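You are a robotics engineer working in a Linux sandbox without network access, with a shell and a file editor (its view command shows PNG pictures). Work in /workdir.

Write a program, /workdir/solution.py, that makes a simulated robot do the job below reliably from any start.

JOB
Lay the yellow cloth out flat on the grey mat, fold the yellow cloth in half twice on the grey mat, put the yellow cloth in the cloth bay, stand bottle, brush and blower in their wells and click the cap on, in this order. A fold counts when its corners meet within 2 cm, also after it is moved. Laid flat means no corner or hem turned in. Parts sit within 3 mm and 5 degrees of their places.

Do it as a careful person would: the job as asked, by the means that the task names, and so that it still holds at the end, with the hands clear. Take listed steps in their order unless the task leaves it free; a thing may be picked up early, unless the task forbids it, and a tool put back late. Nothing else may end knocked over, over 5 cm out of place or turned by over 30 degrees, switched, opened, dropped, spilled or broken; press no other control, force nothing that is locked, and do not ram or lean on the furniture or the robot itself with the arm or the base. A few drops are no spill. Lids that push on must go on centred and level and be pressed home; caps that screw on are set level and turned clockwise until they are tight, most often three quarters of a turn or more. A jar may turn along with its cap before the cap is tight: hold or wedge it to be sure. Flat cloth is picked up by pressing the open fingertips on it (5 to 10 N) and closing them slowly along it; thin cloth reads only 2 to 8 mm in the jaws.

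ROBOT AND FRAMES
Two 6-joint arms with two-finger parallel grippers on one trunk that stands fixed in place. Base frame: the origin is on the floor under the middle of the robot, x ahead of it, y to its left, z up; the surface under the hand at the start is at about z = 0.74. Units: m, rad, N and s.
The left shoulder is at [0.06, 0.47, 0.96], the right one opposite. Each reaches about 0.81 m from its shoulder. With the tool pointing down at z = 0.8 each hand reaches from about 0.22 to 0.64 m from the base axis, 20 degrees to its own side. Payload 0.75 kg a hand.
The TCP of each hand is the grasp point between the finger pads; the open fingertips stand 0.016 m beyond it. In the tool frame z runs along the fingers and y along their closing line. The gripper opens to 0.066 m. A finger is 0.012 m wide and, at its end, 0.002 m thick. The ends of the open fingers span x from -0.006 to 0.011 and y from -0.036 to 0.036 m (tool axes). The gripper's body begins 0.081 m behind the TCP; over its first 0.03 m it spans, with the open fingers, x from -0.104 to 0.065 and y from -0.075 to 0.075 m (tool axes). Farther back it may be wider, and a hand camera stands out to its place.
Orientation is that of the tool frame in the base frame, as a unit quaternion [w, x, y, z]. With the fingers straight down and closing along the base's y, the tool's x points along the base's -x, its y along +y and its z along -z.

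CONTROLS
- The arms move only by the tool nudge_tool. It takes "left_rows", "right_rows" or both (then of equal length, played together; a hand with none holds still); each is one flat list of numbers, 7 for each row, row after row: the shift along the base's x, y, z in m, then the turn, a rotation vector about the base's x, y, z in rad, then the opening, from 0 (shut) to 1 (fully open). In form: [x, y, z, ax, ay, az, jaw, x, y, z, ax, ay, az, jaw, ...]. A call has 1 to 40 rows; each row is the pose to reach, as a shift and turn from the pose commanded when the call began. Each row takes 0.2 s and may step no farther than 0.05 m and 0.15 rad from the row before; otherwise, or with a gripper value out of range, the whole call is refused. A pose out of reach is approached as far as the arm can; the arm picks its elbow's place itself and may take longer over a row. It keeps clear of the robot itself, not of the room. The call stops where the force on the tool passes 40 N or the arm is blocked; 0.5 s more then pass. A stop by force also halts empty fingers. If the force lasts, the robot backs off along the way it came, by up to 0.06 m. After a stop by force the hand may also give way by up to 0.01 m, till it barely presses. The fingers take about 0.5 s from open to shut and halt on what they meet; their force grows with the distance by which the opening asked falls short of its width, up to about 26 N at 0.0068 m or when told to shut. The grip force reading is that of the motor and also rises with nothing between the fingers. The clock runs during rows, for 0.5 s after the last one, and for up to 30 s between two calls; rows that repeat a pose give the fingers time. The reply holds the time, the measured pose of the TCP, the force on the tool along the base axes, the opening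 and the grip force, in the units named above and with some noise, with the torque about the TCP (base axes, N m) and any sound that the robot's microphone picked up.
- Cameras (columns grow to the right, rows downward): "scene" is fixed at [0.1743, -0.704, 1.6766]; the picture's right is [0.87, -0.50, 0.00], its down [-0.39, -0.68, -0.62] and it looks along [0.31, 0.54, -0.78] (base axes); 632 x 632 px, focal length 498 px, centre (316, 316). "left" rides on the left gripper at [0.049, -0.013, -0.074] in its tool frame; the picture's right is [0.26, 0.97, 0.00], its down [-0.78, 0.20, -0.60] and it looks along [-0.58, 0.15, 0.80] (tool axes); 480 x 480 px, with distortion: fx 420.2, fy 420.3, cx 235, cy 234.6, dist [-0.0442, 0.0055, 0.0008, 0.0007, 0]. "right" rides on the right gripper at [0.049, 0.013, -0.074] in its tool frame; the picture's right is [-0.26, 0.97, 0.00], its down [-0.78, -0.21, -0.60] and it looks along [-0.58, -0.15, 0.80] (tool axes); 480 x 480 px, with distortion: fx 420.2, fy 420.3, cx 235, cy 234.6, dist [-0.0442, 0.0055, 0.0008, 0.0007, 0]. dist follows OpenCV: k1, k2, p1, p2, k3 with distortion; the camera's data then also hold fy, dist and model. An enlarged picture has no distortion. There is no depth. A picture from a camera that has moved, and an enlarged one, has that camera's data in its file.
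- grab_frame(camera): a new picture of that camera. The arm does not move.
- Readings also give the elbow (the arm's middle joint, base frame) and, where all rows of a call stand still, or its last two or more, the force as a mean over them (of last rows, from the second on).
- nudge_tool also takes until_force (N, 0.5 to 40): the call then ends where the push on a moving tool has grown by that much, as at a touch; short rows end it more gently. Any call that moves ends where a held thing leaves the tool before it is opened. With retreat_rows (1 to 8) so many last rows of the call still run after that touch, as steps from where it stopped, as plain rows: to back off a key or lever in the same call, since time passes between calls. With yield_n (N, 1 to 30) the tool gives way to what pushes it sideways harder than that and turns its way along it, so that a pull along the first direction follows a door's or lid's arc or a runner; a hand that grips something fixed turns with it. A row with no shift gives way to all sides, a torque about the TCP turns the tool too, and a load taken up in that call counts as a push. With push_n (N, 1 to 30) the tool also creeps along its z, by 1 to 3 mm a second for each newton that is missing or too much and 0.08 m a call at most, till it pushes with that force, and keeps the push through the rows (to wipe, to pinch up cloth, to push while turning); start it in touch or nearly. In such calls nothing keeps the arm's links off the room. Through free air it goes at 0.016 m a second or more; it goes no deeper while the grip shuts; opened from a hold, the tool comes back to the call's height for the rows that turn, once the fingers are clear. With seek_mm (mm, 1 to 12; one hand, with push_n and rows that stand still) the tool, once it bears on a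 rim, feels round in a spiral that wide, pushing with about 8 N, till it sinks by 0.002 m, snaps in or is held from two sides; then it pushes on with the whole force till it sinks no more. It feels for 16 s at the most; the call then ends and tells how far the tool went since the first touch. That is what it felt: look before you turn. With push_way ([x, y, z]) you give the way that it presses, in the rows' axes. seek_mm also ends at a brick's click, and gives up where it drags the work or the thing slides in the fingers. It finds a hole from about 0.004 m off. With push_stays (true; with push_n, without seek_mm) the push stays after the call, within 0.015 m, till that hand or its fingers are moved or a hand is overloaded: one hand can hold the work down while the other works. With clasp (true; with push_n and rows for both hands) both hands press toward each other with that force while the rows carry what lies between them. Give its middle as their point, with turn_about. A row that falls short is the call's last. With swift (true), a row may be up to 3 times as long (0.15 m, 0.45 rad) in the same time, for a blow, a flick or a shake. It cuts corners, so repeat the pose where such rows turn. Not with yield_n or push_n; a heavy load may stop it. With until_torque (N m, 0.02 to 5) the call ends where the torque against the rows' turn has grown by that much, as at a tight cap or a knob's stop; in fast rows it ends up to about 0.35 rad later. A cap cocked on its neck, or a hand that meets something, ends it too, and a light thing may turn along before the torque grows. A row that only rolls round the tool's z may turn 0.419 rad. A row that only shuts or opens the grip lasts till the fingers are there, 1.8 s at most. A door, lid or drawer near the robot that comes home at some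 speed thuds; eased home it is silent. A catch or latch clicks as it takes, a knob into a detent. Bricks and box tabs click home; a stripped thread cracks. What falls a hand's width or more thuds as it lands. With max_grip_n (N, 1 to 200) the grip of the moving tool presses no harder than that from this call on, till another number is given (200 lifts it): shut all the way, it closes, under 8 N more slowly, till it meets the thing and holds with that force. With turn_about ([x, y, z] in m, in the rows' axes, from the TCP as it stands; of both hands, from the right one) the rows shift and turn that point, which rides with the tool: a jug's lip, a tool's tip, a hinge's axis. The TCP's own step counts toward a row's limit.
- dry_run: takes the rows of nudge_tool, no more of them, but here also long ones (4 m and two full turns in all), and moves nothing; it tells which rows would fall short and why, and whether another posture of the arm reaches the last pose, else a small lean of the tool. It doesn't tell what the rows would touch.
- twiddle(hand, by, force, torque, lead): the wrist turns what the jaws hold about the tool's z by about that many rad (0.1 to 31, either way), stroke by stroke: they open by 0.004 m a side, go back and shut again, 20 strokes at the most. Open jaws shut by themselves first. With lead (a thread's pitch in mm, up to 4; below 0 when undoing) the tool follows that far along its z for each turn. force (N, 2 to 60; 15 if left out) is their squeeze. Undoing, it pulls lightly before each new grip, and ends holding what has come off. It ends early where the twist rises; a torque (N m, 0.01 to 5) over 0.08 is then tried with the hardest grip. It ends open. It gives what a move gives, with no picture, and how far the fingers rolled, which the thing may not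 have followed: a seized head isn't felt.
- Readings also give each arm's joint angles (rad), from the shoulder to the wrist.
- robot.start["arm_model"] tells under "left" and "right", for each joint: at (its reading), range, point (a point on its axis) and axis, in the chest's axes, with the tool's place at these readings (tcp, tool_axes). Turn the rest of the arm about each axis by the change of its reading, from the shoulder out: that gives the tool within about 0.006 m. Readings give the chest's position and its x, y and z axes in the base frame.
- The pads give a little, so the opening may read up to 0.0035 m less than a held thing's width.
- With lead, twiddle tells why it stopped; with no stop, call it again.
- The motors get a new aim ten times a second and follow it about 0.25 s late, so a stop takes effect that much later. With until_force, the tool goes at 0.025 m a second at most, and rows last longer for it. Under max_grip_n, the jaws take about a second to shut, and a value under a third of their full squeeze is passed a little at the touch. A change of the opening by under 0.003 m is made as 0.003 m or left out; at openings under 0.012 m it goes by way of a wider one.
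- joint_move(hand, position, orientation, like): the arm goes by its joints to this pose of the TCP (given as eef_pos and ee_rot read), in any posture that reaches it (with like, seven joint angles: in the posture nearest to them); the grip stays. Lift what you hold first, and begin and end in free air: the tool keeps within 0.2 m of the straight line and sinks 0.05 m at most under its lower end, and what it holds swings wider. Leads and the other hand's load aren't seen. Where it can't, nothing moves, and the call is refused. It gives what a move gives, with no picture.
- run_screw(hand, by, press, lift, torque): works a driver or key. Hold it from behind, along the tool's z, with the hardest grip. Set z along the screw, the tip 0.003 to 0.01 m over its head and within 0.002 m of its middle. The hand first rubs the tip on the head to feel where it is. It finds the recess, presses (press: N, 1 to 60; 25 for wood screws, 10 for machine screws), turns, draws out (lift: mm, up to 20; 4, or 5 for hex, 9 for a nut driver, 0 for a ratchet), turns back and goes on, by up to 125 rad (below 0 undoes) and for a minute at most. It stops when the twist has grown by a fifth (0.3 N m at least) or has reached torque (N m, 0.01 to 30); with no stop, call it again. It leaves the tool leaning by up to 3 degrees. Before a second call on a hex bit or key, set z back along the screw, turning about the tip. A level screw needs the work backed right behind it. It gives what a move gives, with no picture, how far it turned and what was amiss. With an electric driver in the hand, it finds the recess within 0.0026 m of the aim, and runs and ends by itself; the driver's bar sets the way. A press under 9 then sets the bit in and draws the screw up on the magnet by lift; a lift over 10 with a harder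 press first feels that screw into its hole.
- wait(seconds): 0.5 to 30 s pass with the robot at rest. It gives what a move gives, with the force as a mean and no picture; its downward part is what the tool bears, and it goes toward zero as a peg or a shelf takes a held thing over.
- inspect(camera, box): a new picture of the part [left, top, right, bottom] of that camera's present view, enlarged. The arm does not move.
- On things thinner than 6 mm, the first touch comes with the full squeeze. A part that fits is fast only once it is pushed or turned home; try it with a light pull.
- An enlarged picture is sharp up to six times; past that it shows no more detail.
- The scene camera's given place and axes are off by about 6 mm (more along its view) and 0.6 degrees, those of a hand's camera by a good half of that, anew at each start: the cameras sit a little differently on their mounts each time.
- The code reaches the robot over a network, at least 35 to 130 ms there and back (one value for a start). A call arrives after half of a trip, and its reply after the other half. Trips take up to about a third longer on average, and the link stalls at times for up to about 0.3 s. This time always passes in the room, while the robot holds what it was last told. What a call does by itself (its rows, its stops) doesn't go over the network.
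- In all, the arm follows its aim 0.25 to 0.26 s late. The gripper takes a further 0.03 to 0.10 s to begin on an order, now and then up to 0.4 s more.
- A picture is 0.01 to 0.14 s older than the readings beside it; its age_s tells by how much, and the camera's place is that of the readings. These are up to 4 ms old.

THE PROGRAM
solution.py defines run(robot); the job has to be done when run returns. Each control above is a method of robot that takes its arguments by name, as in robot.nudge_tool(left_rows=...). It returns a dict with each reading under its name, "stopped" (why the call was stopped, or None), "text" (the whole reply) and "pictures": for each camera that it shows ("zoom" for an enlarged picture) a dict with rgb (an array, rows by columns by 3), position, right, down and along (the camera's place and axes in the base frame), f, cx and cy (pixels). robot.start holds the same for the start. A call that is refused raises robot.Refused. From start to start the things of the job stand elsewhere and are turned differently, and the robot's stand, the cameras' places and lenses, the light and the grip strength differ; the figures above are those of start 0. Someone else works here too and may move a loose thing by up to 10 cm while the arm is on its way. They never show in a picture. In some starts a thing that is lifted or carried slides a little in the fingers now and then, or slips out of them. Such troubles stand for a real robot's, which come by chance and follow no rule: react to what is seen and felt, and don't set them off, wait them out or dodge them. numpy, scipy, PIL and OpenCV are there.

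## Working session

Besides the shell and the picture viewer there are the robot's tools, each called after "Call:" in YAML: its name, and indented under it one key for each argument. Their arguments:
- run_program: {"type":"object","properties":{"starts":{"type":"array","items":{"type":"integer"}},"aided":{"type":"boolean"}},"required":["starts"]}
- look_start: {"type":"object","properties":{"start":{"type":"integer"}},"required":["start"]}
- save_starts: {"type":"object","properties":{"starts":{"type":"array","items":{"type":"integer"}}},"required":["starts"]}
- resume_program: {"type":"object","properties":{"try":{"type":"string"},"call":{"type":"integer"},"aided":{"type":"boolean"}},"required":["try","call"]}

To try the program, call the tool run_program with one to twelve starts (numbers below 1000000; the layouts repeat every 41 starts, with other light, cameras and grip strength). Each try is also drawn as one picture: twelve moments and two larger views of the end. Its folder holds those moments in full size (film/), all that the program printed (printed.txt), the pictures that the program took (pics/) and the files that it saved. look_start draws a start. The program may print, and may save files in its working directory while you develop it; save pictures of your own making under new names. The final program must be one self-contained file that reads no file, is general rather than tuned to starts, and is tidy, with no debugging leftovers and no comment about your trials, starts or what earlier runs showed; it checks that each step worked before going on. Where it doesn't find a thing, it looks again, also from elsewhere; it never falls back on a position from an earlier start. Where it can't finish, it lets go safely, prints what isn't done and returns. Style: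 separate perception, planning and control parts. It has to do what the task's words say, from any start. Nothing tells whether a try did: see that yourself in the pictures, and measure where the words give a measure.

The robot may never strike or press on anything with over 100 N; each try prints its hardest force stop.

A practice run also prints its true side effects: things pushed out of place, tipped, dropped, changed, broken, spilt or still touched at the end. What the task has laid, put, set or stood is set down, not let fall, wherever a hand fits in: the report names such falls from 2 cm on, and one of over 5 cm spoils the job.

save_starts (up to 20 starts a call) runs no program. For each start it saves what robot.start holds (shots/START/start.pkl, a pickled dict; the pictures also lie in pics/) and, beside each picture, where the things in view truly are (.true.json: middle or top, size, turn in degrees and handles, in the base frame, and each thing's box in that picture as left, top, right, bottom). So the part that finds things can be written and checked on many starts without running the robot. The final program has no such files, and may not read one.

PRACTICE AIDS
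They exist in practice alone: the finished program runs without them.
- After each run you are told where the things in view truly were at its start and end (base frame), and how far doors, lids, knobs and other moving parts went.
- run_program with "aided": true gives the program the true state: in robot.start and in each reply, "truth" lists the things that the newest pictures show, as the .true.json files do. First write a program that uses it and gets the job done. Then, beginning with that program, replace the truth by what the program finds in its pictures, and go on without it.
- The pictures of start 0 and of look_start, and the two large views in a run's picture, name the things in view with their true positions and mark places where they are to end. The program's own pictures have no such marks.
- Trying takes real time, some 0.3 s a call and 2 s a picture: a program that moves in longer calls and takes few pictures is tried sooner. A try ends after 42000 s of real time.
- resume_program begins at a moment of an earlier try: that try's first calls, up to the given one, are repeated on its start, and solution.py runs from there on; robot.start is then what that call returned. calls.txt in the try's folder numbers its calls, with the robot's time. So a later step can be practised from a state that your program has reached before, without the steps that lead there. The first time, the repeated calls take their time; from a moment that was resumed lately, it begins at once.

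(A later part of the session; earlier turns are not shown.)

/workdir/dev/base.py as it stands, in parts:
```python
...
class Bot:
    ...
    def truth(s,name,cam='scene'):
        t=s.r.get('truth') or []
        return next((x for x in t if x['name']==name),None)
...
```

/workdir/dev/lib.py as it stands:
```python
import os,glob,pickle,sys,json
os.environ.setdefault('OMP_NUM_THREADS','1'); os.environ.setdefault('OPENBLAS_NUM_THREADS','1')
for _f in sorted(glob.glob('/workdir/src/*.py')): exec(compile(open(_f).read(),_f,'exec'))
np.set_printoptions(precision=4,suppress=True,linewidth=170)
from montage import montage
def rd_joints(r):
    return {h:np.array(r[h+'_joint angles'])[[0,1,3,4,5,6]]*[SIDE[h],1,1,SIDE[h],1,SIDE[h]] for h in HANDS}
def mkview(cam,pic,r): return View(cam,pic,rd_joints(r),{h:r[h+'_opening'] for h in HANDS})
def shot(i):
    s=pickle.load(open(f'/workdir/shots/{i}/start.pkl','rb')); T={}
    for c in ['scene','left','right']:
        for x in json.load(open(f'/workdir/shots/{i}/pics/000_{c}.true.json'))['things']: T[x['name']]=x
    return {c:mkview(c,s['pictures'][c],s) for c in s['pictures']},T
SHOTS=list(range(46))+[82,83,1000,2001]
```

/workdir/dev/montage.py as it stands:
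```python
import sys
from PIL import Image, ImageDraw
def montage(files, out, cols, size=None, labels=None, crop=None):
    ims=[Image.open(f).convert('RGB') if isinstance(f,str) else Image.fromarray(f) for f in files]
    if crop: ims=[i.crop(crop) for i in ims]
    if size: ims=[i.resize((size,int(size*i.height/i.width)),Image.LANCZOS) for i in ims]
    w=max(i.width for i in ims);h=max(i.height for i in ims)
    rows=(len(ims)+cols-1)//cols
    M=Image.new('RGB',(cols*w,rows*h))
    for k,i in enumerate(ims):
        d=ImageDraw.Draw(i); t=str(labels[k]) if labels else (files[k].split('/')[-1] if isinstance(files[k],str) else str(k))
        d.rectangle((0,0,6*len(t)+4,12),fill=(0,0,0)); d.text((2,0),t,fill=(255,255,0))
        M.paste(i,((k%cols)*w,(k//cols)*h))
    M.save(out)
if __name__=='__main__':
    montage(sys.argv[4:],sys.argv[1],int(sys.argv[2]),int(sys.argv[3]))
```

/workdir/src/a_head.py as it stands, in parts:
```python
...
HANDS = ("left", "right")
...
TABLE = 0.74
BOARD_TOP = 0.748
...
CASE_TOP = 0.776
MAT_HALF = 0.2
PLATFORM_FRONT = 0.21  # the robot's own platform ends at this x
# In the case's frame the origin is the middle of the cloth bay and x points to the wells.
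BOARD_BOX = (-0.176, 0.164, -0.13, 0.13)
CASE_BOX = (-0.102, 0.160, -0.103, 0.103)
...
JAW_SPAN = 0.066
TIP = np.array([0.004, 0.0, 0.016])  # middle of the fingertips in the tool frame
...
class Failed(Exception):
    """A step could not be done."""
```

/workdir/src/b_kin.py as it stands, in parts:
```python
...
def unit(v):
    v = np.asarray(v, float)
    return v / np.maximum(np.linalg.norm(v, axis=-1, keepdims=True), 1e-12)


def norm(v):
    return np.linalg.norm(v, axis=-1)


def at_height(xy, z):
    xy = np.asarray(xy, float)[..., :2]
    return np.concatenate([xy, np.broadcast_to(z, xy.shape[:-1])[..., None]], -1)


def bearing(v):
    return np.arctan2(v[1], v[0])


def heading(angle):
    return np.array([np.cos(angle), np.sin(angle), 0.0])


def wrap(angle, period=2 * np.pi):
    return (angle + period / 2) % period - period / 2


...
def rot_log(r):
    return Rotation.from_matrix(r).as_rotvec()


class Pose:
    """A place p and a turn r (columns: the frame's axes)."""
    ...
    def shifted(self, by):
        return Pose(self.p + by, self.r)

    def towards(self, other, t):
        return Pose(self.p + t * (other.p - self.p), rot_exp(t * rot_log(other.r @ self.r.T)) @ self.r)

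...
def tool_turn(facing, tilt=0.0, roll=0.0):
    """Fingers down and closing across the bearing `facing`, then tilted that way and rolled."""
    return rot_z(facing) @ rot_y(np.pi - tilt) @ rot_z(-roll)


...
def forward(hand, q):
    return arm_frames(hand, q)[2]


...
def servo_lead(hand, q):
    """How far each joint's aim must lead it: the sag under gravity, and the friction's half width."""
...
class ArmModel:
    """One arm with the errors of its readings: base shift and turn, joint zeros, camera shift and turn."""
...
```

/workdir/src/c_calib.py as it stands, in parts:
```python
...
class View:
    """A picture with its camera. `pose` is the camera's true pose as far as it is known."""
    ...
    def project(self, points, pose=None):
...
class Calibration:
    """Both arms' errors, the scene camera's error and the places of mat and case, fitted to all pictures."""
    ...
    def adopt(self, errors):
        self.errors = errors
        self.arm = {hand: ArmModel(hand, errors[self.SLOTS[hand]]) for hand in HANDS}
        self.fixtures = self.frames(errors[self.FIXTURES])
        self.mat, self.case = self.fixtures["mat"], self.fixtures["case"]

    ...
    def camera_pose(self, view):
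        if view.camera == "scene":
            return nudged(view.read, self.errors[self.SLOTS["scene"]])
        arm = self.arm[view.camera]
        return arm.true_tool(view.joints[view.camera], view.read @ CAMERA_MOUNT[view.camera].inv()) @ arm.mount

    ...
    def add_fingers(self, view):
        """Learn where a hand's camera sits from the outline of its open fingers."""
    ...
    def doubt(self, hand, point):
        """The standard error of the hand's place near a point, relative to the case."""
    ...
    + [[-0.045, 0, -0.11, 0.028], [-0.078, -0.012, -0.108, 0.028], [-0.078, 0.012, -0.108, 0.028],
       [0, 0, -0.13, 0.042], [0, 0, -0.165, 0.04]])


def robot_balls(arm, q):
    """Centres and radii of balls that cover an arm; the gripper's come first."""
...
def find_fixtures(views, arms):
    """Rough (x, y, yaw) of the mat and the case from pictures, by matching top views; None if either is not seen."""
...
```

```bash
cd /workdir; cat > src/k_plan.py <<'E'
# ======================================================================================================
# Planning: the room and paths through it
# ======================================================================================================
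def box_distance(points, box, top):
    x0, x1, y0, y1 = box
    beyond = np.column_stack([np.maximum(x0 - points[:, 0], points[:, 0] - x1),
                              np.maximum(y0 - points[:, 1], points[:, 1] - y1), points[:, 2] - top])
    return norm(np.maximum(beyond, 0)) + np.minimum(beyond.max(1), 0)


def finger_points(opening):
    """Points on the edges of both fingers, in the tool frame."""
    tip = np.array([[-0.001, 0, 0.0155], [0.010, 0, 0.0155], [0.010, 0.003, 0.0155], [-0.001, 0.003, 0.0155]])
    root = np.array([[-0.022, 0.005, -0.046], [0.022, 0.005, -0.046], [0.022, 0.027, -0.046], [-0.022, 0.027, -0.046]])
    edges = np.linspace(tip, root, 7)
    points = np.vstack([edges.reshape(-1, 3), (edges[:, 2] + edges[:, 3]) / 2]) + [0, opening / 2, 0]
    return np.vstack([points, points * [1, -1, 1]])


class Room:
    """What the arms must keep clear of: the table, the platform, the case, the leaflet and the loose parts."""
    LEAFLET_FOOT, LEAFLET_LEAN, LEAFLET_TOP = MAT_HALF - 0.035, 0.35, TABLE + 0.27

    def __init__(self, calibration):
        self.calibration = calibration
        self.parts = {}

    def distance(self, points, skip=()):
        """How far points are from all but the table."""
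        in_case, on_mat = self.calibration.case.inv()(points), self.calibration.mat.inv()(points)
        height = points[:, 2] - TABLE
        before_leaflet = (self.LEAFLET_FOOT - on_mat[:, 0]) * np.cos(self.LEAFLET_LEAN) + height * np.sin(self.LEAFLET_LEAN)
        gaps = [np.maximum(before_leaflet, np.maximum(points[:, 2] - self.LEAFLET_TOP, np.abs(on_mat[:, 1]) - 0.3))]
        if "case" not in skip:
            gaps += [box_distance(in_case, CASE_BOX, CASE_TOP), box_distance(in_case, BOARD_BOX, BOARD_TOP)]
        gaps += [part.distance(points) for name, part in self.parts.items() if name not in skip]
        return np.min(gaps, 0)

    def clearance(self, hand, q, opening=JAW_SPAN, skip=(), load=None):
        """The arm's least gap to the room; its fingers may touch the table. `load`: balls in the tool frame."""
        arm = self.calibration.arm[hand]
        tool = arm.tool(q)
        centres, radii = (column[FINGER_BALLS:-10] for column in robot_balls(arm, q))
        gaps = [np.minimum(self.distance(centres, skip), centres[:, 2] - TABLE) - radii,
                box_distance(centres, (-1, PLATFORM_FRONT - 0.03, -1, 1), PLATFORM_TOP) - radii,
                self.distance(tool(finger_points(opening)), skip)]
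        if load is not None:
            gaps.append(self.distance(tool(load[:, :3]), skip) - load[:, 3])
        return min(gap.min() for gap in gaps)

    def arms_apart(self, joints):
        (a, a_radii), (b, b_radii) = (robot_balls(self.calibration.arm[hand], joints[hand]) for hand in HANDS)
        return (norm(a[:, None] - b[None]) - a_radii[:, None] - b_radii[None]).min()


def straight_path(arm, q, poses, counts=None):
    """Joint readings that take the tool from q along straight lines through the poses, or None."""
    path, last = [q], arm.tool(q)
    for k, pose in enumerate(poses):
        count = counts[k] if counts else steps_between(last, pose)
        for t in np.arange(1, count + 1) / count:
            q = arm.joints(last.towards(pose, t), path[-1])
            if q is None or np.abs(q - path[-1]).max() > 0.6:
                return None
            path.append(q)
        last = pose
    return np.array(path)


def steps_between(a, b):
    shift, turn = a.gap(b)
    return int(max(shift / 0.015, turn / 0.06)) + 1


def joint_path(q, goal):
    return np.linspace(q, goal, int(np.abs(goal - q).max() / 0.04) + 2)


def stretch_paths(paths):
    """Resample the hands' paths to one length."""
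    count = max(len(path) for path in paths.values())
    return {hand: resample(path, np.linspace(0, len(path) - 1, count)) for hand, path in paths.items()}


def resample(path, places):
    return np.column_stack([np.interp(places, np.arange(len(path)), column) for column in np.transpose(path)])


def free_paths(room, hand, q, goal, opening, load=None):
    """Paths from q to the goal's joints that keep clear of the room, the shortest first."""
    arm = room.calibration.arm[hand]
    ends = [room.clearance(hand, end, opening, load=load) for end in (q, goal)]
    low = min(arm.tool(end).p[2] for end in (q, goal))
    for height in (0.0, 0.87, 0.93, 1.0, 1.07, 1.14):
        legs = []
        for end in (q, goal):
            pose = arm.tool(end)
            inward = unit(at_height(SHOULDER[hand] - pose.p, 0)) * max(0, height - pose.p[2])
            options = (straight_path(arm, end, [Pose(at_height(pose.p + share * inward, max(pose.p[2], height)), pose.r)])
                       for share in (0, 0.3, 0.7))
            legs.append(next((leg for leg in options if leg is not None), None))
        if legs[0] is None or legs[1] is None:
            continue
        across = joint_path(legs[0][-1], legs[1][-1])
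        tight = [(legs[0], min(ends[0], 0.02) - 0.004), (across, min(*ends, 0.035) - 0.003),
                 (legs[1], min(ends[1], 0.02) - 0.004)]
        if (all(room.clearance(hand, step, opening, load=load) >= margin for leg, margin in tight for step in leg)
                and all(arm.tool(step).p[2] >= max(min(low, 0.9) - 0.01, 0.83) for step in across)):
            yield np.vstack([legs[0], across[1:], legs[1][-2::-1]])


def looking_pose(hand, target, turn, distance):
    """The tool pose with this turn whose camera has the target in the free middle of its picture."""
    mount = CAMERA_MOUNT[hand]
    sight = turn @ mount.r @ unit([-0.03 * SIDE[hand], -0.14, 1])
    return Pose(target - distance * sight - turn @ mount.p, turn)
E
cat > src/m_control.py <<'E'
# ======================================================================================================
# Control: moving the arms and taking pictures
# ======================================================================================================
class Rig:
    """The robot. It follows paths of joint readings, with each joint's aim led by its sag and friction."""
    ROW_TIME, ROW_SHIFT, ROW_TURN, CALL_ROWS = 0.2, 0.048, 0.145, 40

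    def __init__(self, robot):
        self.robot = robot
        self.calibration = self.room = None
        self.slack = {hand: np.zeros(6) for hand in HANDS}  # where each aim lies within its joint's friction, -1 to 1
        self.press = {hand: np.zeros(6) for hand in HANDS}  # how far each aim lies beyond that, against a touch
        self.load = {hand: None for hand in HANDS}
        self.read(robot.start)
        self.jaw = {hand: float(np.clip(self.opening[hand] / JAW_SPAN, 0, 1)) for hand in HANDS}

    def read(self, reply):
        self.reply = reply
        self.joints = {hand: np.array(reply[hand + "_joint angles"])[[0, 1, 3, 4, 5, 6]]
                       * [SIDE[hand], 1, 1, SIDE[hand], 1, SIDE[hand]] for hand in HANDS}
        self.opening = {hand: reply[hand + "_opening"] for hand in HANDS}
        self.force = {hand: np.array(reply.get(hand + "_mean force", reply[hand + "_wrist_force"])) for hand in HANDS}

    def arm(self, hand):
        return self.calibration.arm[hand] if self.calibration else ArmModel(hand, np.zeros(18))

    def tool(self, hand):
        return self.arm(hand).tool(self.joints[hand])

    def tip(self, hand):
        return self.tool(hand)(TIP)

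    def view(self, camera, picture):
        view = View(camera, picture, self.joints, self.opening)
        if self.calibration:
            view.pose = self.calibration.camera_pose(view)
        return view

    def look(self, camera, box=None):
        if box is None:
            reply = self.robot.grab_frame(camera=camera)
        else:
            reply = self.robot.inspect(camera=camera, box=[int(round(edge)) for edge in box])
        return self.view(camera, next(iter(reply["pictures"].values())))

    def wait(self, seconds):
        self.read(self.robot.wait(seconds=seconds))

    def aim(self, hand, q):
        sag, friction = servo_lead(hand, q)
        return q + sag + 0.9 * friction * self.slack[hand]

    def timed(self, paths, speed):
        """The paths at one point a row, eased in and out."""
        costs = []
        for hand, path in paths.items():
            poses = [forward(hand, q) for q in path]
            gaps = np.array([a.gap(b) for a, b in zip(poses, poses[1:])])
            costs += [gaps[:, 0] / speed, gaps[:, 1] / min(0.65, 8 * speed), np.abs(np.diff(path, axis=0)).max(1) / 0.9]
        clock = np.r_[0, np.cumsum(np.max(costs, 0) / self.ROW_TIME + 1e-6)]
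        ramp = 2.5 if speed > 0.06 else 1.0
        for count in range(1, 2000):
            pace = np.minimum(1, np.minimum(np.arange(count) + 1, count - np.arange(count)) / ramp)
            if pace.sum() >= clock[-1]:
                break
        places = np.interp(np.cumsum(pace) / pace.sum() * clock[-1], clock, np.arange(len(clock)))
        return {hand: resample(path, places) for hand, path in paths.items()}

    def play(self, tracks, jaws=None, **options):
        """Send the hands through joint readings, one a row. `jaws`: an opening for each row, by hand."""
        count = len(next(iter(tracks.values())))
        aims = {}
        for hand, track in tracks.items():
            last = self.joints[hand]
            aims[hand] = [np.r_[self.aim(hand, last) + self.press[hand], self.jaw[hand]]]
            for q, jaw in zip(track, (jaws or {}).get(hand, [self.jaw[hand]] * count)):
                self.slack[hand] = np.clip(self.slack[hand] + (q - last) / 0.0012, -1, 1)
                aims[hand].append(np.r_[self.aim(hand, q), jaw])
                last = q
            self.press[hand] = np.zeros(6)
        places = [0.0]
        for k in range(count):
            gaps = np.array([forward(hand, rows[k]).gap(forward(hand, rows[k + 1])) for hand, rows in aims.items()])
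            pieces = int((gaps / [self.ROW_SHIFT, self.ROW_TURN]).max()) + 1
            places += list(k + np.arange(1, pieces + 1) / pieces)
        aims = {hand: resample(rows, places) for hand, rows in aims.items()}
        for first in range(0, len(places) - 1, self.CALL_ROWS):
            rows = {}
            for hand, part in aims.items():
                origin = forward(hand, part[first])
                rows[hand] = [(pose.p - origin.p, rot_log(pose.r @ origin.r.T), row[6])
                              for row in part[first + 1:first + 1 + self.CALL_ROWS] for pose in [forward(hand, row)]]
            if self.send(rows, **options):
                break
        return self.reply["stopped"]

    def send(self, rows, **options):
        """One call with rows of (shift, turn, opening) by hand. Gives why it was stopped, or None."""
        flat = {hand + "_rows": [float(v) for shift, turn, jaw in part for v in (*shift, *turn, np.clip(jaw, 0, 1))]
                for hand, part in rows.items()}
        self.read(self.robot.nudge_tool(**flat, **options))
        for hand, part in rows.items():
            self.jaw[hand] = float(part[-1][2])
        return self.reply["stopped"]

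    def follow(self, paths, speed=0.2, hold=0, jaws=None, **options):
        """Follow paths together; `jaws` are openings taken up on the way."""
        tracks = {hand: np.vstack([track] + [track[-1]] * hold) for hand, track in self.timed(stretch_paths(paths), speed).items()}
        rows = {hand: [jaw] * len(tracks[hand]) for hand, jaw in (jaws or {}).items()}
        return self.play(tracks, rows, **options)

    def glide(self, poses, speed=0.15, **options):
        """Move along straight lines. `poses`: for each hand a list of the same length."""
        last, counts = {hand: self.tool(hand) for hand in poses}, []
        for stage in zip(*poses.values()):
            counts.append(max(steps_between(last[hand], pose) for hand, pose in zip(poses, stage)))
            last = dict(zip(poses, stage))
        paths = {hand: straight_path(self.arm(hand), self.joints[hand], way, counts) for hand, way in poses.items()}
        if any(path is None for path in paths.values()):
            raise Failed("a pose is out of reach")
        return self.follow(paths, speed, **options)

    def travel(self, goals, speed=0.22, **options):
        """Go to joint readings by a free way: both hands at once if they pass each other, else one after the other."""
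        paths = {}
        for hand, goal in goals.items():
            paths[hand] = next(free_paths(self.room, hand, self.joints[hand], goal, self.opening[hand], self.load[hand]), None)
            if paths[hand] is None:
                raise Failed(f"the {hand} arm has no free way")
        for groups in ([list(goals)], [[hand] for hand in goals], [[hand] for hand in reversed(goals)]):
            joints, stages, gap = dict(self.joints), [], np.inf
            for group in groups:
                stages.append(stretch_paths({hand: paths[hand] for hand in group}))
                for step in zip(*stages[-1].values()):
                    joints.update(zip(group, step))
                    gap = min(gap, self.room.arms_apart(joints))
            if gap >= min(0.02, self.room.arms_apart(self.joints) - 0.003, self.room.arms_apart(joints) - 0.003):
                for stage in stages:
                    jaws = {hand: jaw for hand, jaw in options.get("jaws", {}).items() if hand in stage}
                    if self.follow(stage, speed, **{**options, "jaws": jaws}):
                        raise Failed("an arm was stopped on its way: " + self.reply["stopped"])
                return
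        raise Failed("the arms are in each other's way")

    def settle(self, poses, within=0.001, tries=4):
        """Correct the hands' poses in free air until they are there."""
        for _ in range(tries):
            goals = {hand: self.arm(hand).joints(pose, self.joints[hand]) for hand, pose in poses.items()
                     if np.dot(self.tool(hand).gap(pose), [1, 0.06]) > within}
            goals = {hand: np.array([q, q]) for hand, q in goals.items() if q is not None}
            if not goals:
                break
            self.play(goals)

    def grip(self, jaws, rows=1, **options):
        """Bring the jaws to these openings, evenly over so many rows, with the arms still."""
        return self.send({hand: [(np.zeros(3), np.zeros(3), value) for value in np.linspace(self.jaw[hand], jaw, rows + 1)[1:]]
                          for hand, jaw in jaws.items()}, **options)
E
python - <<'E'
s=open('/workdir/src/a_head.py').read()
s=s.replace("PLATFORM_FRONT = 0.21  # the robot's own platform ends at this x\n","PLATFORM_FRONT, PLATFORM_TOP = 0.21, 0.835  # the robot's own platform\n")
open('/workdir/src/a_head.py','w').write(s)
s=open('/workdir/src/c_calib.py').read()
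s=s.replace("       [0, 0, -0.13, 0.042], [0, 0, -0.165, 0.04]])\n","       [0, 0, -0.13, 0.042], [0, 0, -0.165, 0.04]])\nFINGER_BALLS = 11  # so many of them, the first, cover the fingers\n")
open('/workdir/src/c_calib.py','w').write(s)
E
cd dev; python - <<'E'
from lib import *
for i in range(41):
    V,T=shot(i); 
    print(i,[ (forward(h,V['scene'].joints[h]).p.round(2)) for h in HANDS], V['scene'].read.p.round(2), T['yellow cloth']['centre'] if 'yellow cloth' in T else None)
E
```

```text
0 [array([0.29, 0.03, 1.04]), array([ 0.36, -0.33,  1.09])] [ 0.17 -0.7   1.68] [0.488, 0.143, 0.76]
1 [array([0.35, 0.02, 1.  ]), array([ 0.47, -0.36,  1.03])] [-0.02  0.55  1.76] [0.542, 0.27, 0.762]
2 [array([0.35, 0.02, 0.96]), array([ 0.4 , -0.38,  1.04])] [ 0.14 -0.67  1.69] [0.498, 0.123, 0.76]
3 [array([0.34, 0.11, 0.99]), array([ 0.36, -0.21,  0.99])] [-0.25 -0.97  2.27] [0.528, 0.272, 0.758]
4 [array([0.29, 0.05, 1.05]), array([ 0.34, -0.25,  1.04])] [ 0.3  -0.99  1.95] [0.505, 0.271, 0.76]
5 [array([0.35, 0.06, 1.01]), array([ 0.41, -0.26,  1.03])] [ 0.11 -0.9   1.97] [0.557, 0.2, 0.76]
6 [array([0.35, 0.06, 1.  ]), array([ 0.36, -0.22,  1.05])] [ 0.11 -0.84  1.48] [0.553, 0.305, 0.758]
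7 [array([0.33, 0.11, 1.01]), array([ 0.44, -0.29,  1.  ])] [-0.21 -1.02  2.23] [0.58, 0.338, 0.759]
8 [array([0.35, 0.05, 1.02]), array([ 0.39, -0.34,  1.05])] [ 0.14 -0.96  1.49] [0.563, 0.185, 0.759]
9 [array([0.35, 0.07, 0.96]), array([ 0.35, -0.23,  1.09])] [ 0.29 -1.17  1.75] [0.527, 0.246, 0.758]
10 [array([0.28, 0.08, 1.09]), array([ 0.36, -0.29,  1.05])] [-0.58 -1.23  1.84] [0.464, 0.261, 0.76]
11 [array([0.28, 0.06, 1.05]), array([ 0.44, -0.31,  0.99])] [-0.16  0.57  1.64] [0.58, 0.243, 0.76]
12 [array([0.35, 0.05, 0.96]), array([ 0.38, -0.36,  0.99])] [-0.03 -0.95  1.09] [0.496, 0.2, 0.758]
13 [array([0.35, 0.06, 0.98]), array([ 0.47, -0.36,  1.  ])] [-1.09 -1.3   2.14] [0.495, 0.179, 0.758]
14 [array([ 0.35, -0.  ,  0.96]), array([ 0.41, -0.44,  1.06])] [ 0.21 -0.78  1.66] [0.481, 0.189, 0.758]
15 [array([0.35, 0.02, 0.96]), array([ 0.36, -0.28,  1.04])] [ 0.06 -0.88  1.45] [0.459, 0.2, 0.763]
16 [array([ 0.35, -0.  ,  0.96]), array([ 0.33, -0.33,  1.  ])] [-0.57 -1.22  1.86] [0.41, 0.174, 0.76]
17 [array([0.29, 0.02, 1.06]), array([ 0.41, -0.41,  1.07])] [ 0.21 -1.01  1.95] [0.496, 0.171, 0.76]
18 [array([0.35, 0.08, 1.04]), array([ 0.45, -0.33,  1.03])] [-0.1   0.54  1.69] [0.57, 0.221, 0.758]
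19 [array([0.35, 0.07, 1.02]), array([ 0.47, -0.37,  1.01])] [-0.1  -0.85  1.93] [0.486, 0.188, 0.76]
20 [array([0.28, 0.05, 1.06]), array([ 0.37, -0.3 ,  1.  ])] [ 0.5  -1.3   1.62] [0.584, 0.185, 0.76]
21 [array([0.35, 0.  , 0.96]), array([ 0.35, -0.28,  1.03])] [-0.2   0.56  2.08] [0.537, 0.245, 0.76]
22 [array([0.35, 0.06, 0.96]), array([ 0.35, -0.35,  1.08])] [0.18 0.03 1.95] [0.448, 0.125, 0.761]
23 [array([0.35, 0.04, 0.96]), array([ 0.34, -0.25,  1.08])] [-0.04 -0.63  1.64] [0.543, 0.234, 0.76]
24 [array([0.28, 0.07, 1.05]), array([ 0.39, -0.3 ,  1.04])] [ 0.21 -0.7   1.68] [0.468, 0.249, 0.759]
25 [array([0.35, 0.05, 1.  ]), array([ 0.46, -0.37,  0.99])] [-0.08  0.62  2.08] [0.496, 0.224, 0.761]
26 [array([ 0.29, -0.02,  0.96]), array([ 0.37, -0.4 ,  1.03])] [ 0.05 -0.76  1.79] [0.468, 0.117, 0.759]
27 [array([ 0.35, -0.01,  0.96]), array([ 0.34, -0.35,  1.02])] [ 0.21 -0.96  1.44] [0.416, 0.137, 0.76]
28 [array([0.28, 0.06, 1.08]), array([ 0.36, -0.22,  1.07])] [ 0.11 -0.55  1.78] [0.524, 0.204, 0.76]
29 [array([ 0.35, -0.01,  0.96]), array([ 0.33, -0.26,  1.06])] [ 0.01 -0.89  1.52] [0.511, 0.185, 0.762]
30 [array([0.28, 0.07, 1.08]), array([ 0.39, -0.25,  1.06])] [ 0.22 -0.82  2.05] [0.537, 0.148, 0.759]
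31 [array([0.35, 0.01, 0.96]), array([ 0.38, -0.41,  1.06])] [ 0.04 -0.95  2.04] [0.53, 0.106, 0.759]
32 [array([0.35, 0.06, 0.96]), array([ 0.35, -0.22,  1.03])] [ 0.18 -1.01  1.92] [0.403, 0.205, 0.76]
33 [array([0.35, 0.01, 0.99]), array([ 0.36, -0.29,  1.05])] [ 0.44 -0.86  1.63] [0.559, 0.194, 0.76]
34 [array([0.35, 0.08, 1.03]), array([ 0.34, -0.24,  1.05])] [-0.08 -1.08  2.32] [0.422, 0.301, 0.76]
35 [array([0.35, 0.02, 0.96]), array([ 0.34, -0.34,  1.08])] [0.13 0.19 1.96] [0.518, 0.118, 0.761]
36 [array([0.35, 0.07, 0.99]), array([ 0.33, -0.33,  1.01])] [-0.45 -0.97  2.19] [0.548, 0.181, 0.759]
37 [array([ 0.29, -0.  ,  1.04]), array([ 0.37, -0.42,  1.03])] [-0.13 -0.7   2.08] [0.469, 0.141, 0.76]
38 [array([0.35, 0.06, 0.98]), array([ 0.31, -0.17,  1.07])] [0.13 0.63 1.76] [0.383, 0.229, 0.76]
39 [array([ 0.29, -0.02,  0.96]), array([ 0.39, -0.4 ,  0.99])] [ 0.15 -0.05  2.01] [0.455, 0.106, 0.758]
40 [array([ 0.29, -0.02,  0.96]), array([ 0.35, -0.39,  1.08])] [-0.38 -0.64  1.95] [0.479, 0.139, 0.757]
```

```bash
cd /workdir; cat > dev/exp.py <<'E'
"""helpers for experiments"""
import sys,time; sys.path.insert(0,'/workdir/dev')
from lib import *
from PIL import Image
class Dev:
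    def __init__(s,robot,state=None):
        s.robot=robot; s.rig=Rig(robot); s.log=[]; s.t0=time.time(); s.f=open('log.txt','w'); s.truth={}
        s.note(robot.start)
        for n in ('nudge_tool','wait','grab_frame','inspect'):
            def wrapf(f):
                def g(**k):
                    r=f(**k); s.note(r); return r
                return g
            try: setattr(robot,n,wrapf(getattr(robot,n)))
            except Exception as e: print('cannot wrap',e)
    def note(s,r):
        for t in r.get('truth') or []: s.truth[t['name']]=t
        if r.get('stopped'): s.p('STOP',r['stopped'])
    def p(s,*a):
        print('[%.0f]'%s.rig.reply.get('clock',0),*a)
    def mine(s,p):
        c=s.rig.calibration; return c.case(np.array(p)-np.r_[s.bay,0])
    def cloth(s):
        t=s.truth['yellow cloth']; return s.mine(t['own_corners']),t['lies_open']
    def look(s,cam,tag='',box=None,cal=False):
        v=s.rig.look(cam,box)
        if cal: s.rig.calibration.add(v)
        s.log.append(dict(tag=tag,view=v.__dict__.copy(),truth=dict(s.truth))); s.log[-1]['view']['pose']=(v.pose.p,v.pose.r); s.log[-1]['view']['read']=(v.read.p,v.read.r)
        return v
    def zoom(s,tag,c=None,r=.33):
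        v=s.scene; c=np.array([.45,.03,.85]) if c is None else c
        px=v.project(c); h=r*v.focal[0]/norm(c-v.pose.p); h=min(h,315); px=np.clip(px,h,631-h)
        return s.look('scene',tag,[px[0]-h,px[1]-h,px[0]+h,px[1]+h])
    def save(s,cols=4,size=400):
        pickle.dump(s.log,open('log.pkl','wb'))
        L=[e for e in s.log if e['tag']]
        if L: montage([e['view']['rgb'] for e in L],'m.png',cols,size,[e['tag'] for e in L])
        print('real',round(time.time()-s.t0))
    def start(s,seed):
        """calibrate, or take the calibration of an earlier run of this start when resuming"""
        rig=s.rig; robot=s.robot; fn=f'/workdir/dev/cal_{seed}.pkl'
        if 'scene' in robot.start.get('pictures',{}) and robot.start.get('clock',1)==0:
            V={c:rig.view(c,p) for c,p in robot.start['pictures'].items()}
            cal=rig.calibration=Calibration(*find_fixtures(list(V.values()),{h:rig.arm(h) for h in HANDS})); rig.room=Room(cal)
            cal.add(V['scene']); s.scene=V['scene']; s.bay=np.array(s.truth['cloth bay']['top'][:2])
            for h in HANDS: cal.add_fingers(V[h]); cal.add(V[h])
            for R,L in [((-.05,0,0,-.5,0,.42),(0,.12,0,-.3,0,.42)),((-.1,.15,.5,-.1,.3,.36),(.0,.1,.5,.2,-.5,.33)),((0,0,-.7,0,-.3,.3),(-.05,.1,-.5,.1,.6,.3))]:
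                g={'right':s.vp('right',cal.case([R[0],R[1],TABLE]),*R[2:]),'left':s.vp('left',cal.mat([L[0],L[1],TABLE]),*L[2:])}
                g={h:q for h,q in g.items() if q is not None}
                rig.travel(g,hold=1)
                for h in g: s.look(h,'',cal=True)
            s.p('doubt',[round(cal.doubt(h,cal.mat([0,.1*-SIDE[h],.78]))*1000,1) for h in HANDS])
            pickle.dump((cal.rough,cal.errors,cal.covariance,s.bay,robot.start['pictures']['scene'],robot.start['pictures']['scene']['position']),open(fn,'wb'))
        else:
            rough,err,cov,s.bay,pic,_=pickle.load(open(fn,'rb'))
            cal=rig.calibration=Calibration(rough[:3],rough[3:]); cal.adopt(err); cal.covariance=cov; rig.room=Room(cal); s.scene=rig.view('scene',pic)
            for h in HANDS:
                if robot.start[h+'_grasp_force']>5: rig.jaw[h]=0.
    def vp(s,hand,target,swing,tilt,roll,dist):
        rig=s.rig
        for dt in (0,.15,.3,.45,.6,.8):
            q=rig.arm(hand).joints(looking_pose(hand,target,tool_turn(bearing(target-SHOULDER[hand])+swing,tilt+dt,roll),dist))
            if q is not None and rig.room.clearance(hand,q)>.04: return q
        s.p('no viewpoint',hand)
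def at_tip(point,turn): return Pose(point-turn@TIP,turn)
def seed_of():
    return int(os.getcwd().split('start')[-1].split('_')[0]) if 'start' in os.getcwd() else 0
E
cat > solution.py <<'E'
import sys; sys.path.insert(0,'/workdir/dev')
from exp import *
def run(robot):
    d=Dev(robot); rig=d.rig; print(os.getcwd())
    try:
        d.start(seed_of())
        rig.travel({'left':d.vp('left',d.mine(d.truth['yellow cloth']['centre']),0,-.4,0,.33),'right':d.vp('right',rig.calibration.mat([0,.2,.85]),0,.5,0,.5)})
        d.look('left','heap'); C,o=d.cloth(); d.p(C,o)
        cen=d.mine(d.truth['yellow cloth']['centre'])
        k=np.argmax(norm(C[:,:2]-cen[:2])); c=C[k]; inward=unit(at_height(cen-c,0)); g=at_height(c+.012*inward,TABLE)
        h='left'; b=bearing(g-SHOULDER[h]); f=b+wrap(bearing(inward)-b,np.pi/2)
        R=tool_turn(f,.2); d.p('corner',k,g,'facing rel',wrap(f-bearing(inward)))
        rig.travel({h:rig.arm(h).joints(at_tip(g+.07*UP,R))},jaws={h:.6})
        rig.settle({h:at_tip(g+.06*UP,R)}); d.p('hover',(rig.tip(h)-g)*1000)
        rig.glide({h:[at_tip(g+.004*UP,R)]},.08,hold=1); d.p('low',(rig.tip(h)-g)*1000,rig.force[h])
        rig.grip({h:.6},6,push_n=6,push_way=[0,0,-1]); d.p('push',(rig.tip(h)-g)*1000,rig.force[h]); d.look(h,'pressed')
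        rig.grip({h:0},8,push_n=6,push_way=[0,0,-1]); d.p('shut',(rig.tip(h)-g)*1000,rig.force[h],rig.opening[h]); 
        rig.grip({h:0},2); d.p('shut',rig.opening[h],rig.reply['left_grasp_force']); d.look(h,'shut'); d.p(d.cloth())
        rig.glide({h:[at_tip(g+.1*UP,R)]},.1); d.zoom('lift .1'); d.p(rig.opening[h],d.cloth())
        R=tool_turn(-.9,1.0); top=np.array([.42,.1,TABLE+.3])
        rig.glide({h:[at_tip(top,R)]}); d.zoom('lift .3'); d.look('right','r .3'); d.p(rig.opening[h],d.cloth())
        top=np.array([.42,.1,TABLE+.48])
        rig.glide({h:[at_tip(top,R)]}); rig.wait(1); d.zoom('lift .48'); d.look('right','r .48'); C,o=d.cloth(); d.p(rig.opening[h],rig.tip(h),C,norm(C-C[k]))
        R2=tool_turn(-.7,.4); 
        rig.glide({h:[at_tip(np.array([.45,-.05,TABLE+.42]),tool_turn(-.9,1.2)),at_tip(np.array([.45,.2,TABLE+.14]),R2),at_tip(np.array([.45,.33,TABLE+.03]),R2),at_tip(np.array([.45,.4,TABLE+.02]),R2)]})
        d.zoom('laid',np.array([.45,.2,.75])); d.look('right','r laid'); C,o=d.cloth(); d.p(rig.opening[h],rig.tip(h),C,norm(C-C[k]),o)
        rig.grip({h:.5},2); rig.glide({h:[rig.tool(h).shifted(.1*UP)]},jaws={h:1})
        rig.travel({'left':d.vp('left',np.array([.45,.2,TABLE]),0,-.4,0,.45)}); d.look('left','laid'); d.p(d.cloth())
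    finally: d.save()
E
```

```text
(no output)
```

Call:
run_program:
  starts: [20]
  aided: true

```text
start 20: the program crashed; ended at 18 s after 11 calls; force stops 0; side effects: none; picture: runs/007_start20/film.png
truly, at the start (base frame, m): yellow cloth middle [0.584, 0.185, 0.76], its own corners [[0.496, 0.238, 0.745], [0.521, 0.181, 0.741], [0.649, 0.098, 0.741], [0.567, 0.279, 0.741]], 20% lying open; grey mat top [0.485, -0.12, 0.74], turned -90.0 degrees; cloth bay top [0.473, -0.47, 0.752], turned -90.0 degrees; screen cleaner bottle middle [0.383, -0.265, 0.756], turned 3.0 degrees; red vent brush middle [0.329, -0.498, 0.79], turned -90.0 degrees; black dust blower middle [0.332, -0.578, 0.798], turned 11.0 degrees; blue spray cap middle [0.308, -0.355, 0.762], turned 115.0 degrees; cleaning board middle [0.467, -0.47, 0.744], turned -90.0 degrees; blue cleaning case middle [0.502, -0.47, 0.762], turned -90.0 degrees
truly, at the end (base frame, m): yellow cloth middle [0.584, 0.185, 0.76], its own corners [[0.496, 0.238, 0.745], [0.521, 0.181, 0.741], [0.649, 0.098, 0.741], [0.567, 0.279, 0.741]], 20% lying open; grey mat top [0.485, -0.12, 0.74], turned -90.0 degrees; cloth bay top [0.473, -0.47, 0.752], turned -90.0 degrees; screen cleaner bottle middle [0.383, -0.265, 0.756], turned 3.0 degrees; red vent brush middle [0.329, -0.498, 0.79], turned -90.0 degrees; black dust blower middle [0.332, -0.578, 0.798], turned 11.0 degrees; blue spray cap middle [0.308, -0.355, 0.762], turned 115.0 degrees
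/workdir/runs/007_start20
[13] doubt [np.float64(1.9), np.float64(1.3)]
[17] [[0.4999 0.2409 0.745 ]
 [0.525  0.1839 0.741 ]
 [0.6531 0.1011 0.741 ]
 [0.5708 0.282  0.741 ]] 0.2
[17] corner 2 [0.6459 0.1107 0.74  ] facing rel -3.141592653589793
real 44
Traceback (most recent call last):
  File "solution.py", line 13, in run
    rig.travel({h:rig.arm(h).joints(at_tip(g+.07*UP,R))},jaws={h:.6})
    ~~~~~~~~~~^^^^^^^^^^^^^^^^^^^^^^^^^^^^^^^^^^^^^^^^^^^^^^^^^^^^^^^
  File "/workdir/src/m_control.py", line 127, in travel
    paths[hand] = next(free_paths(self.room, hand, self.joints[hand], goal, self.opening[hand], self.load[hand]), None)
                  ~~~~^^^^^^^^^^^^^^^^^^^^^^^^^^^^^^^^^^^^^^^^^^^^^^^^^^^^^^^^^^^^^^^^^^^^^^^^^^^^^^^^^^^^^^^^^^^^^^^^^
  File "/workdir/src/k_plan.py", line 92, in free_paths
    ends = [room.clearance(hand, end, opening, load=load) for end in (q, goal)]
            ~~~~~~~~~~~~~~^^^^^^^^^^^^^^^^^^^^^^^^^^^^^^^
  File "/workdir/src/k_plan.py", line 42, in clearance
    tool = arm.tool(q)
  File "/workdir/src/b_kin.py", line 166, in tool
    return self.base @ forward(self.hand, q + self.zeros)
                                          ~~^~~~~~~~~~~~
TypeError: unsupported operand type(s) for +: 'NoneType' and 'float'
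```

```bash
cd /workdir; cat >> dev/exp.py <<'E'
def pinch_turn(rig,h,g,closing,slop=(0,.2,-.2,.4,-.4,.6,-.6,.8,-.8)):
    b=bearing(g-SHOULDER[h]); best=None
    for s in slop:
        for side in (1,-1):
            f=closing+side*np.pi/2+s
            for t in (0,.2,.35,.5,.65,.8,-.2,-.4):
                R=tool_turn(f,t); qs=[rig.arm(h).joints(at_tip(g+z*UP+.01*heading(b),R)) for z in (0,.08)]
                if any(q is None for q in qs) or rig.room.clearance(h,qs[0],.04)<.008: continue
                c=abs(s)*2+abs(t-.1)+.5*abs(wrap(f-b))
                if best is None or c<best[0]: best=(c,R,f,t,s)
    return best
def pinch(d,h,g,R,jaw=.6,n=6,look=False,rows=8):
    rig=d.rig
    rig.travel({h:rig.arm(h).joints(at_tip(g+.07*UP,R))},jaws={h:jaw})
    rig.settle({h:at_tip(g+.06*UP,R)},.002)
    rig.glide({h:[at_tip(g+.004*UP,R)]},.08,hold=1); d.p('low',(rig.tip(h)-g)*1000,rig.force[h])
    rig.grip({h:jaw},6,push_n=n,push_way=[0,0,-1]); d.p('push',(rig.tip(h)-g)*1000,rig.force[h])
    if look: d.look(h,'pressed')
    rig.grip({h:0},rows,push_n=n,push_way=[0,0,-1]); d.p('shut',(rig.tip(h)-g)*1000,rig.force[h],rig.opening[h],rig.reply[h+'_grasp_force'])
    if look: d.look(h,'shut')
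E
cat > solution.py <<'E'
import sys; sys.path.insert(0,'/workdir/dev')
from exp import *
def run(robot):
    d=Dev(robot); rig=d.rig
    try:
        d.start(seed_of())
        rig.travel({'left':d.vp('left',d.mine(d.truth['yellow cloth']['centre']),0,-.4,0,.33),'right':d.vp('right',rig.calibration.mat([0,.2,.85]),0,.5,0,.5)})
        d.look('left','heap'); C,o=d.cloth(); d.p(C,o)
        cen=d.mine(d.truth['yellow cloth']['centre']); h='left'
        for k in np.argsort(-norm(C[:,:2]-cen[:2])):
            c=C[k]; inward=unit(at_height(cen-c,0)); g=at_height(c+.012*inward,TABLE)
            b=pinch_turn(rig,h,g,bearing(inward))
            if b: break
        R=b[1]; d.p('corner',k,g,b[2:])
        pinch(d,h,g,R,look=True); d.p(d.cloth())
        rig.glide({h:[at_tip(g+.08*UP,R)]},.1); d.zoom('lift .1'); d.p(rig.opening[h],d.cloth())
        R=tool_turn(-.9,1.0); top=np.array([.42,.1,TABLE+.3])
        rig.follow({h:joint_path(rig.joints[h],rig.arm(h).joints(at_tip(top,R)))}); d.zoom('lift .3'); d.look('right','r .3'); d.p(rig.opening[h],d.cloth())
        top=np.array([.42,.1,TABLE+.48])
        rig.glide({h:[at_tip(top,R)]}); rig.wait(1); d.zoom('lift .48'); d.look('right','r .48'); C,o=d.cloth(); d.p(rig.opening[h],rig.tip(h),C,norm(C-C[k]))
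        R2=tool_turn(-.7,.4); 
        rig.glide({h:[at_tip(np.array([.45,-.05,TABLE+.42]),tool_turn(-.9,1.2)),at_tip(np.array([.45,.2,TABLE+.14]),R2),at_tip(np.array([.45,.33,TABLE+.03]),R2),at_tip(np.array([.45,.4,TABLE+.02]),R2)]})
        d.zoom('laid',np.array([.45,.2,.75])); d.look('right','r laid'); C,o=d.cloth(); d.p(rig.opening[h],rig.tip(h),C,norm(C-C[k]),o)
        rig.grip({h:.5},2); rig.glide({h:[rig.tool(h).shifted(.1*UP)]},jaws={h:1})
        rig.travel({'left':d.vp('left',np.array([.45,.2,TABLE]),0,-.4,0,.45)}); d.look('left','laid'); d.p(d.cloth())
    finally: d.save()
E
```

```text
(no output)
```

Call:
run_program:
  starts: [20]
  aided: true

```text
start 20: the program ran to its end; ended at 57 s after 34 calls; force stops 0; side effects: none; picture: runs/008_start20/film.png
truly, at the start (base frame, m): yellow cloth middle [0.584, 0.185, 0.76], its own corners [[0.496, 0.238, 0.745], [0.521, 0.181, 0.741], [0.649, 0.098, 0.741], [0.567, 0.279, 0.741]], 20% lying open; grey mat top [0.485, -0.12, 0.74], turned -90.0 degrees; cloth bay top [0.473, -0.47, 0.752], turned -90.0 degrees; screen cleaner bottle middle [0.383, -0.265, 0.756], turned 3.0 degrees; red vent brush middle [0.329, -0.498, 0.79], turned -90.0 degrees; black dust blower middle [0.332, -0.578, 0.798], turned 11.0 degrees; blue spray cap middle [0.308, -0.355, 0.762], turned 115.0 degrees; cleaning board middle [0.467, -0.47, 0.744], turned -90.0 degrees; blue cleaning case middle [0.502, -0.47, 0.762], turned -90.0 degrees
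truly, at the end (base frame, m): yellow cloth middle [0.458, 0.2, 0.747], its own corners [[0.44, 0.424, 0.748], [0.396, 0.21, 0.741], [0.512, 0.029, 0.746], [0.407, 0.241, 0.741]], 44% lying open; grey mat top [0.485, -0.12, 0.74], turned -90.0 degrees; cloth bay top [0.473, -0.47, 0.752], turned -90.0 degrees; screen cleaner bottle middle [0.383, -0.265, 0.756], turned 3.0 degrees; red vent brush middle [0.329, -0.498, 0.79], turned -90.0 degrees; black dust blower middle [0.332, -0.578, 0.798], turned 11.0 degrees; blue spray cap middle [0.308, -0.355, 0.762], turned 115.0 degrees
truly, parts that move: top spares cabinet drawer slides from 0 (shut) to 315 (open) mm: 0 at the start, 0 to 0 on the way, 0 at the end
[13] doubt [np.float64(1.9), np.float64(1.4)]
[18] [[0.4999 0.2409 0.745 ]
 [0.525  0.1839 0.741 ]
 [0.6531 0.1011 0.741 ]
 [0.5708 0.282  0.741 ]] 0.2
[18] corner 0 [0.5102 0.2347 0.74  ] (np.float64(1.030304262433953), 0, 0)
[25] low [-1.4066 -1.2147  5.3935] [ 3.3 -1.2  4.9]
[26] push [ 0.1228 -1.9964  3.8878] [-2.09  1.49  9.71]
[34] shut [ 1.8841 -2.5172  4.6397] [-4.03  2.58  9.98] 0.003 3.9
[34] (array([[0.5119, 0.2299, 0.76  ],
       [0.517 , 0.1829, 0.741 ],
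       [0.6511, 0.0971, 0.741 ],
       [0.5728, 0.289 , 0.741 ]]), 0.21)
[36] 0.0018 (array([[0.5039, 0.2369, 0.824 ],
       [0.51  , 0.1779, 0.741 ],
       [0.6471, 0.0941, 0.745 ],
       [0.5658, 0.297 , 0.741 ]]), 0.22)
[40] 0.0016 (array([[0.4141, 0.1117, 1.049 ],
       [0.3931, 0.1327, 0.75  ],
       [0.6381, 0.1321, 0.751 ],
       [0.3581, 0.1016, 0.781 ]]), 0.2)
[44] 0.0016 [0.4189 0.1021 1.2249] [[0.4101 0.1147 1.234 ]
 [0.4261 0.1407 0.933 ]
 [0.4881 0.0988 0.812 ]
 [0.5071 0.1309 0.965 ]] [0.     0.3025 0.4294 0.2864]
[51] 0.0016 [0.449  0.3979 0.7597] [[0.4446 0.4018 0.774 ]
 [0.3999 0.2127 0.741 ]
 [0.5172 0.0309 0.747 ]
 [0.4109 0.2437 0.741 ]] [0.     0.1971 0.3789 0.165 ] 0.44
[57] (array([[0.4436, 0.4268, 0.748 ],
       [0.3999, 0.2127, 0.741 ],
       [0.5162, 0.0319, 0.746 ],
       [0.4109, 0.2437, 0.741 ]]), 0.44)
real 345
```

View /workdir/runs/008_start20/m.png

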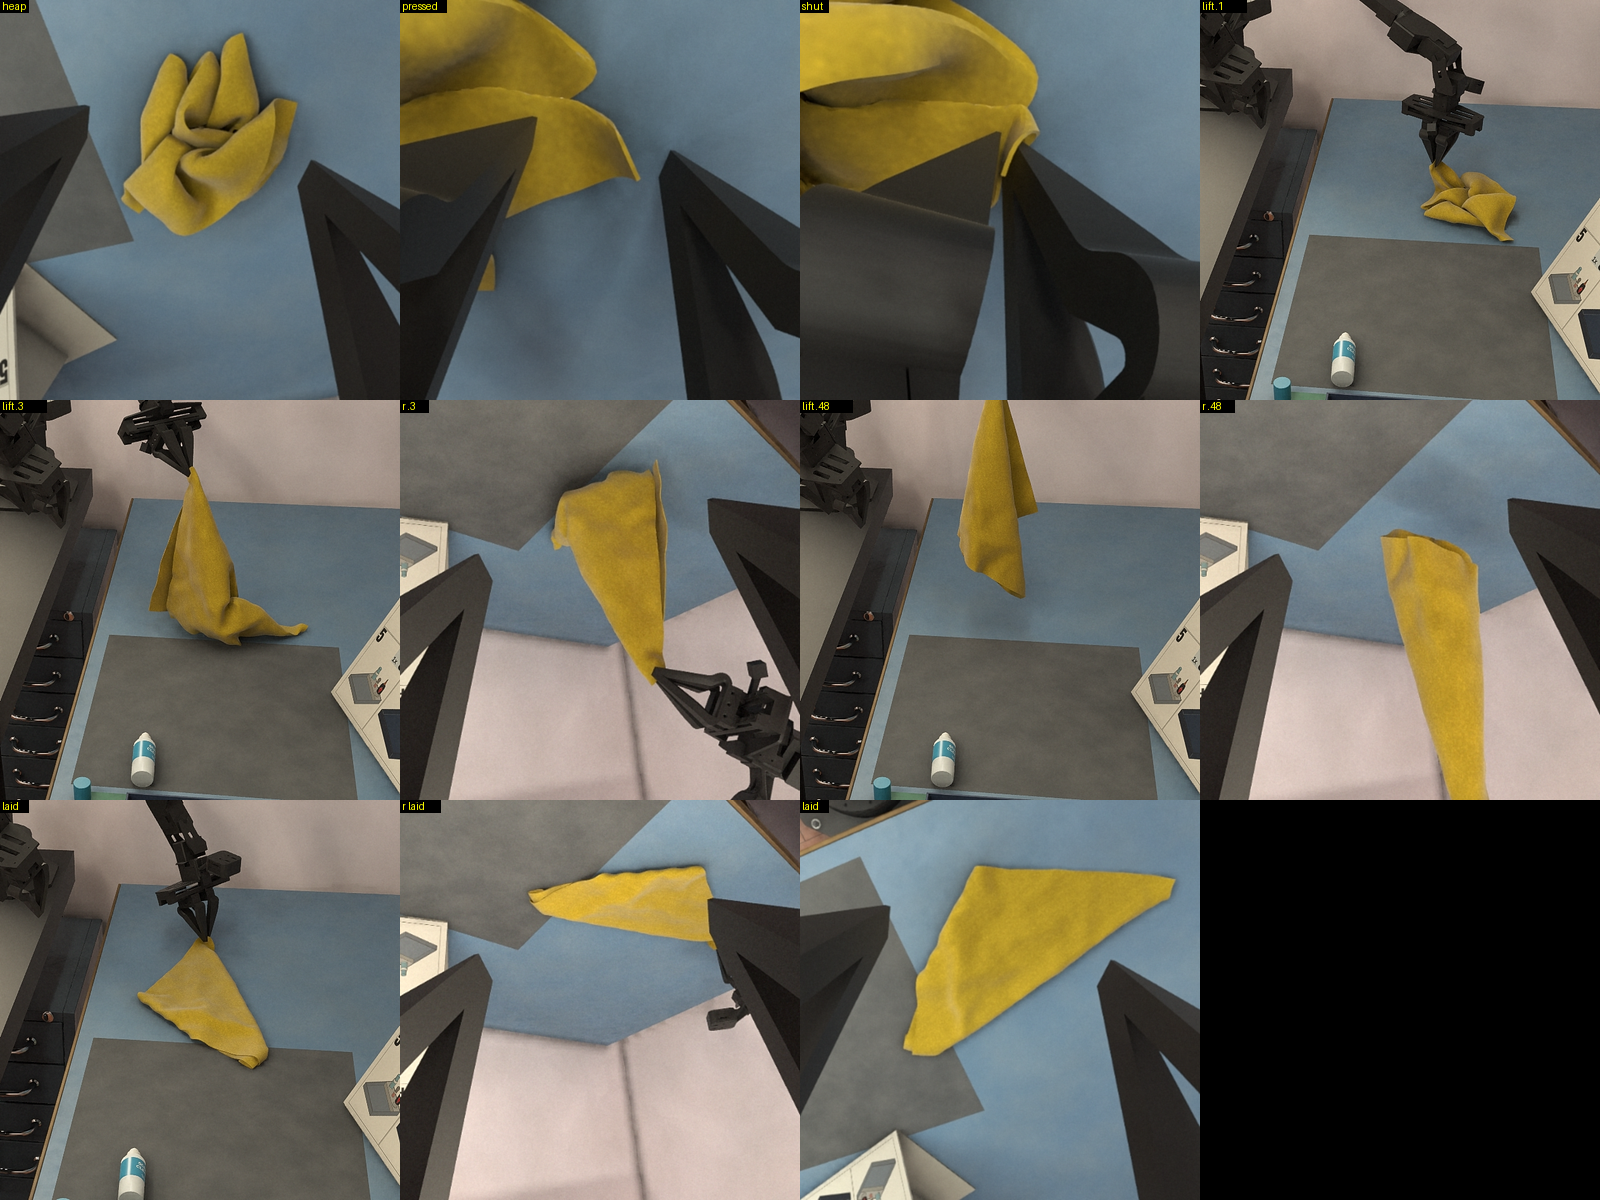

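```bash
cd /workdir; cat runs/008_start20/calls.txt | cut -c1-150; ls -la --time-style=full-iso runs/008_start20/pics | grep png | awk '{print $7,$9}' | cut -c1-8,19-
```

```text
1 4.1 s nudge_tool
2 4.2 s grab_frame
3 4.5 s grab_frame
4 7.9 s nudge_tool
5 8.0 s grab_frame
6 8.2 s grab_frame
7 13.0 s nudge_tool
8 13.1 s grab_frame
9 13.4 s grab_frame
10 17.6 s nudge_tool
11 17.7 s grab_frame
12 21.5 s nudge_tool
13 22.5 s nudge_tool
14 24.6 s nudge_tool
15 26.4 s nudge_tool
16 26.5 s grab_frame
17 33.8 s nudge_tool
18 33.9 s grab_frame
19 35.7 s nudge_tool
20 35.9 s inspect
21 40.3 s nudge_tool
22 40.5 s inspect
23 40.6 s grab_frame
24 42.8 s nudge_tool
25 44.4 s wait
26 44.6 s inspect
27 44.7 s grab_frame
28 51.1 s nudge_tool
29 51.2 s inspect
30 51.4 s grab_frame
31 52.6 s nudge_tool
32 54.4 s nudge_tool
33 57.1 s nudge_tool
34 57.2 s grab_frame
00:00:00 000_left.png
00:00:00 000_right.png
00:00:00 000_scene.png
00:00:00 002_right.png
00:00:00 003_left.png
00:00:00 006_right.png
00:00:00 007_left.png
00:00:00 010_right.png
00:00:00 011_left.png
00:00:00 013_left.png
00:00:00 019_left.png
00:00:00 023_left.png
00:00:00 025_zoom.png
00:00:00 028_zoom.png
00:00:00 029_right.png
00:00:00 032_zoom.png
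00:00:00 033_right.png
00:00:00 036_zoom.png
00:00:00 037_right.png
00:00:00 042_left.png
```

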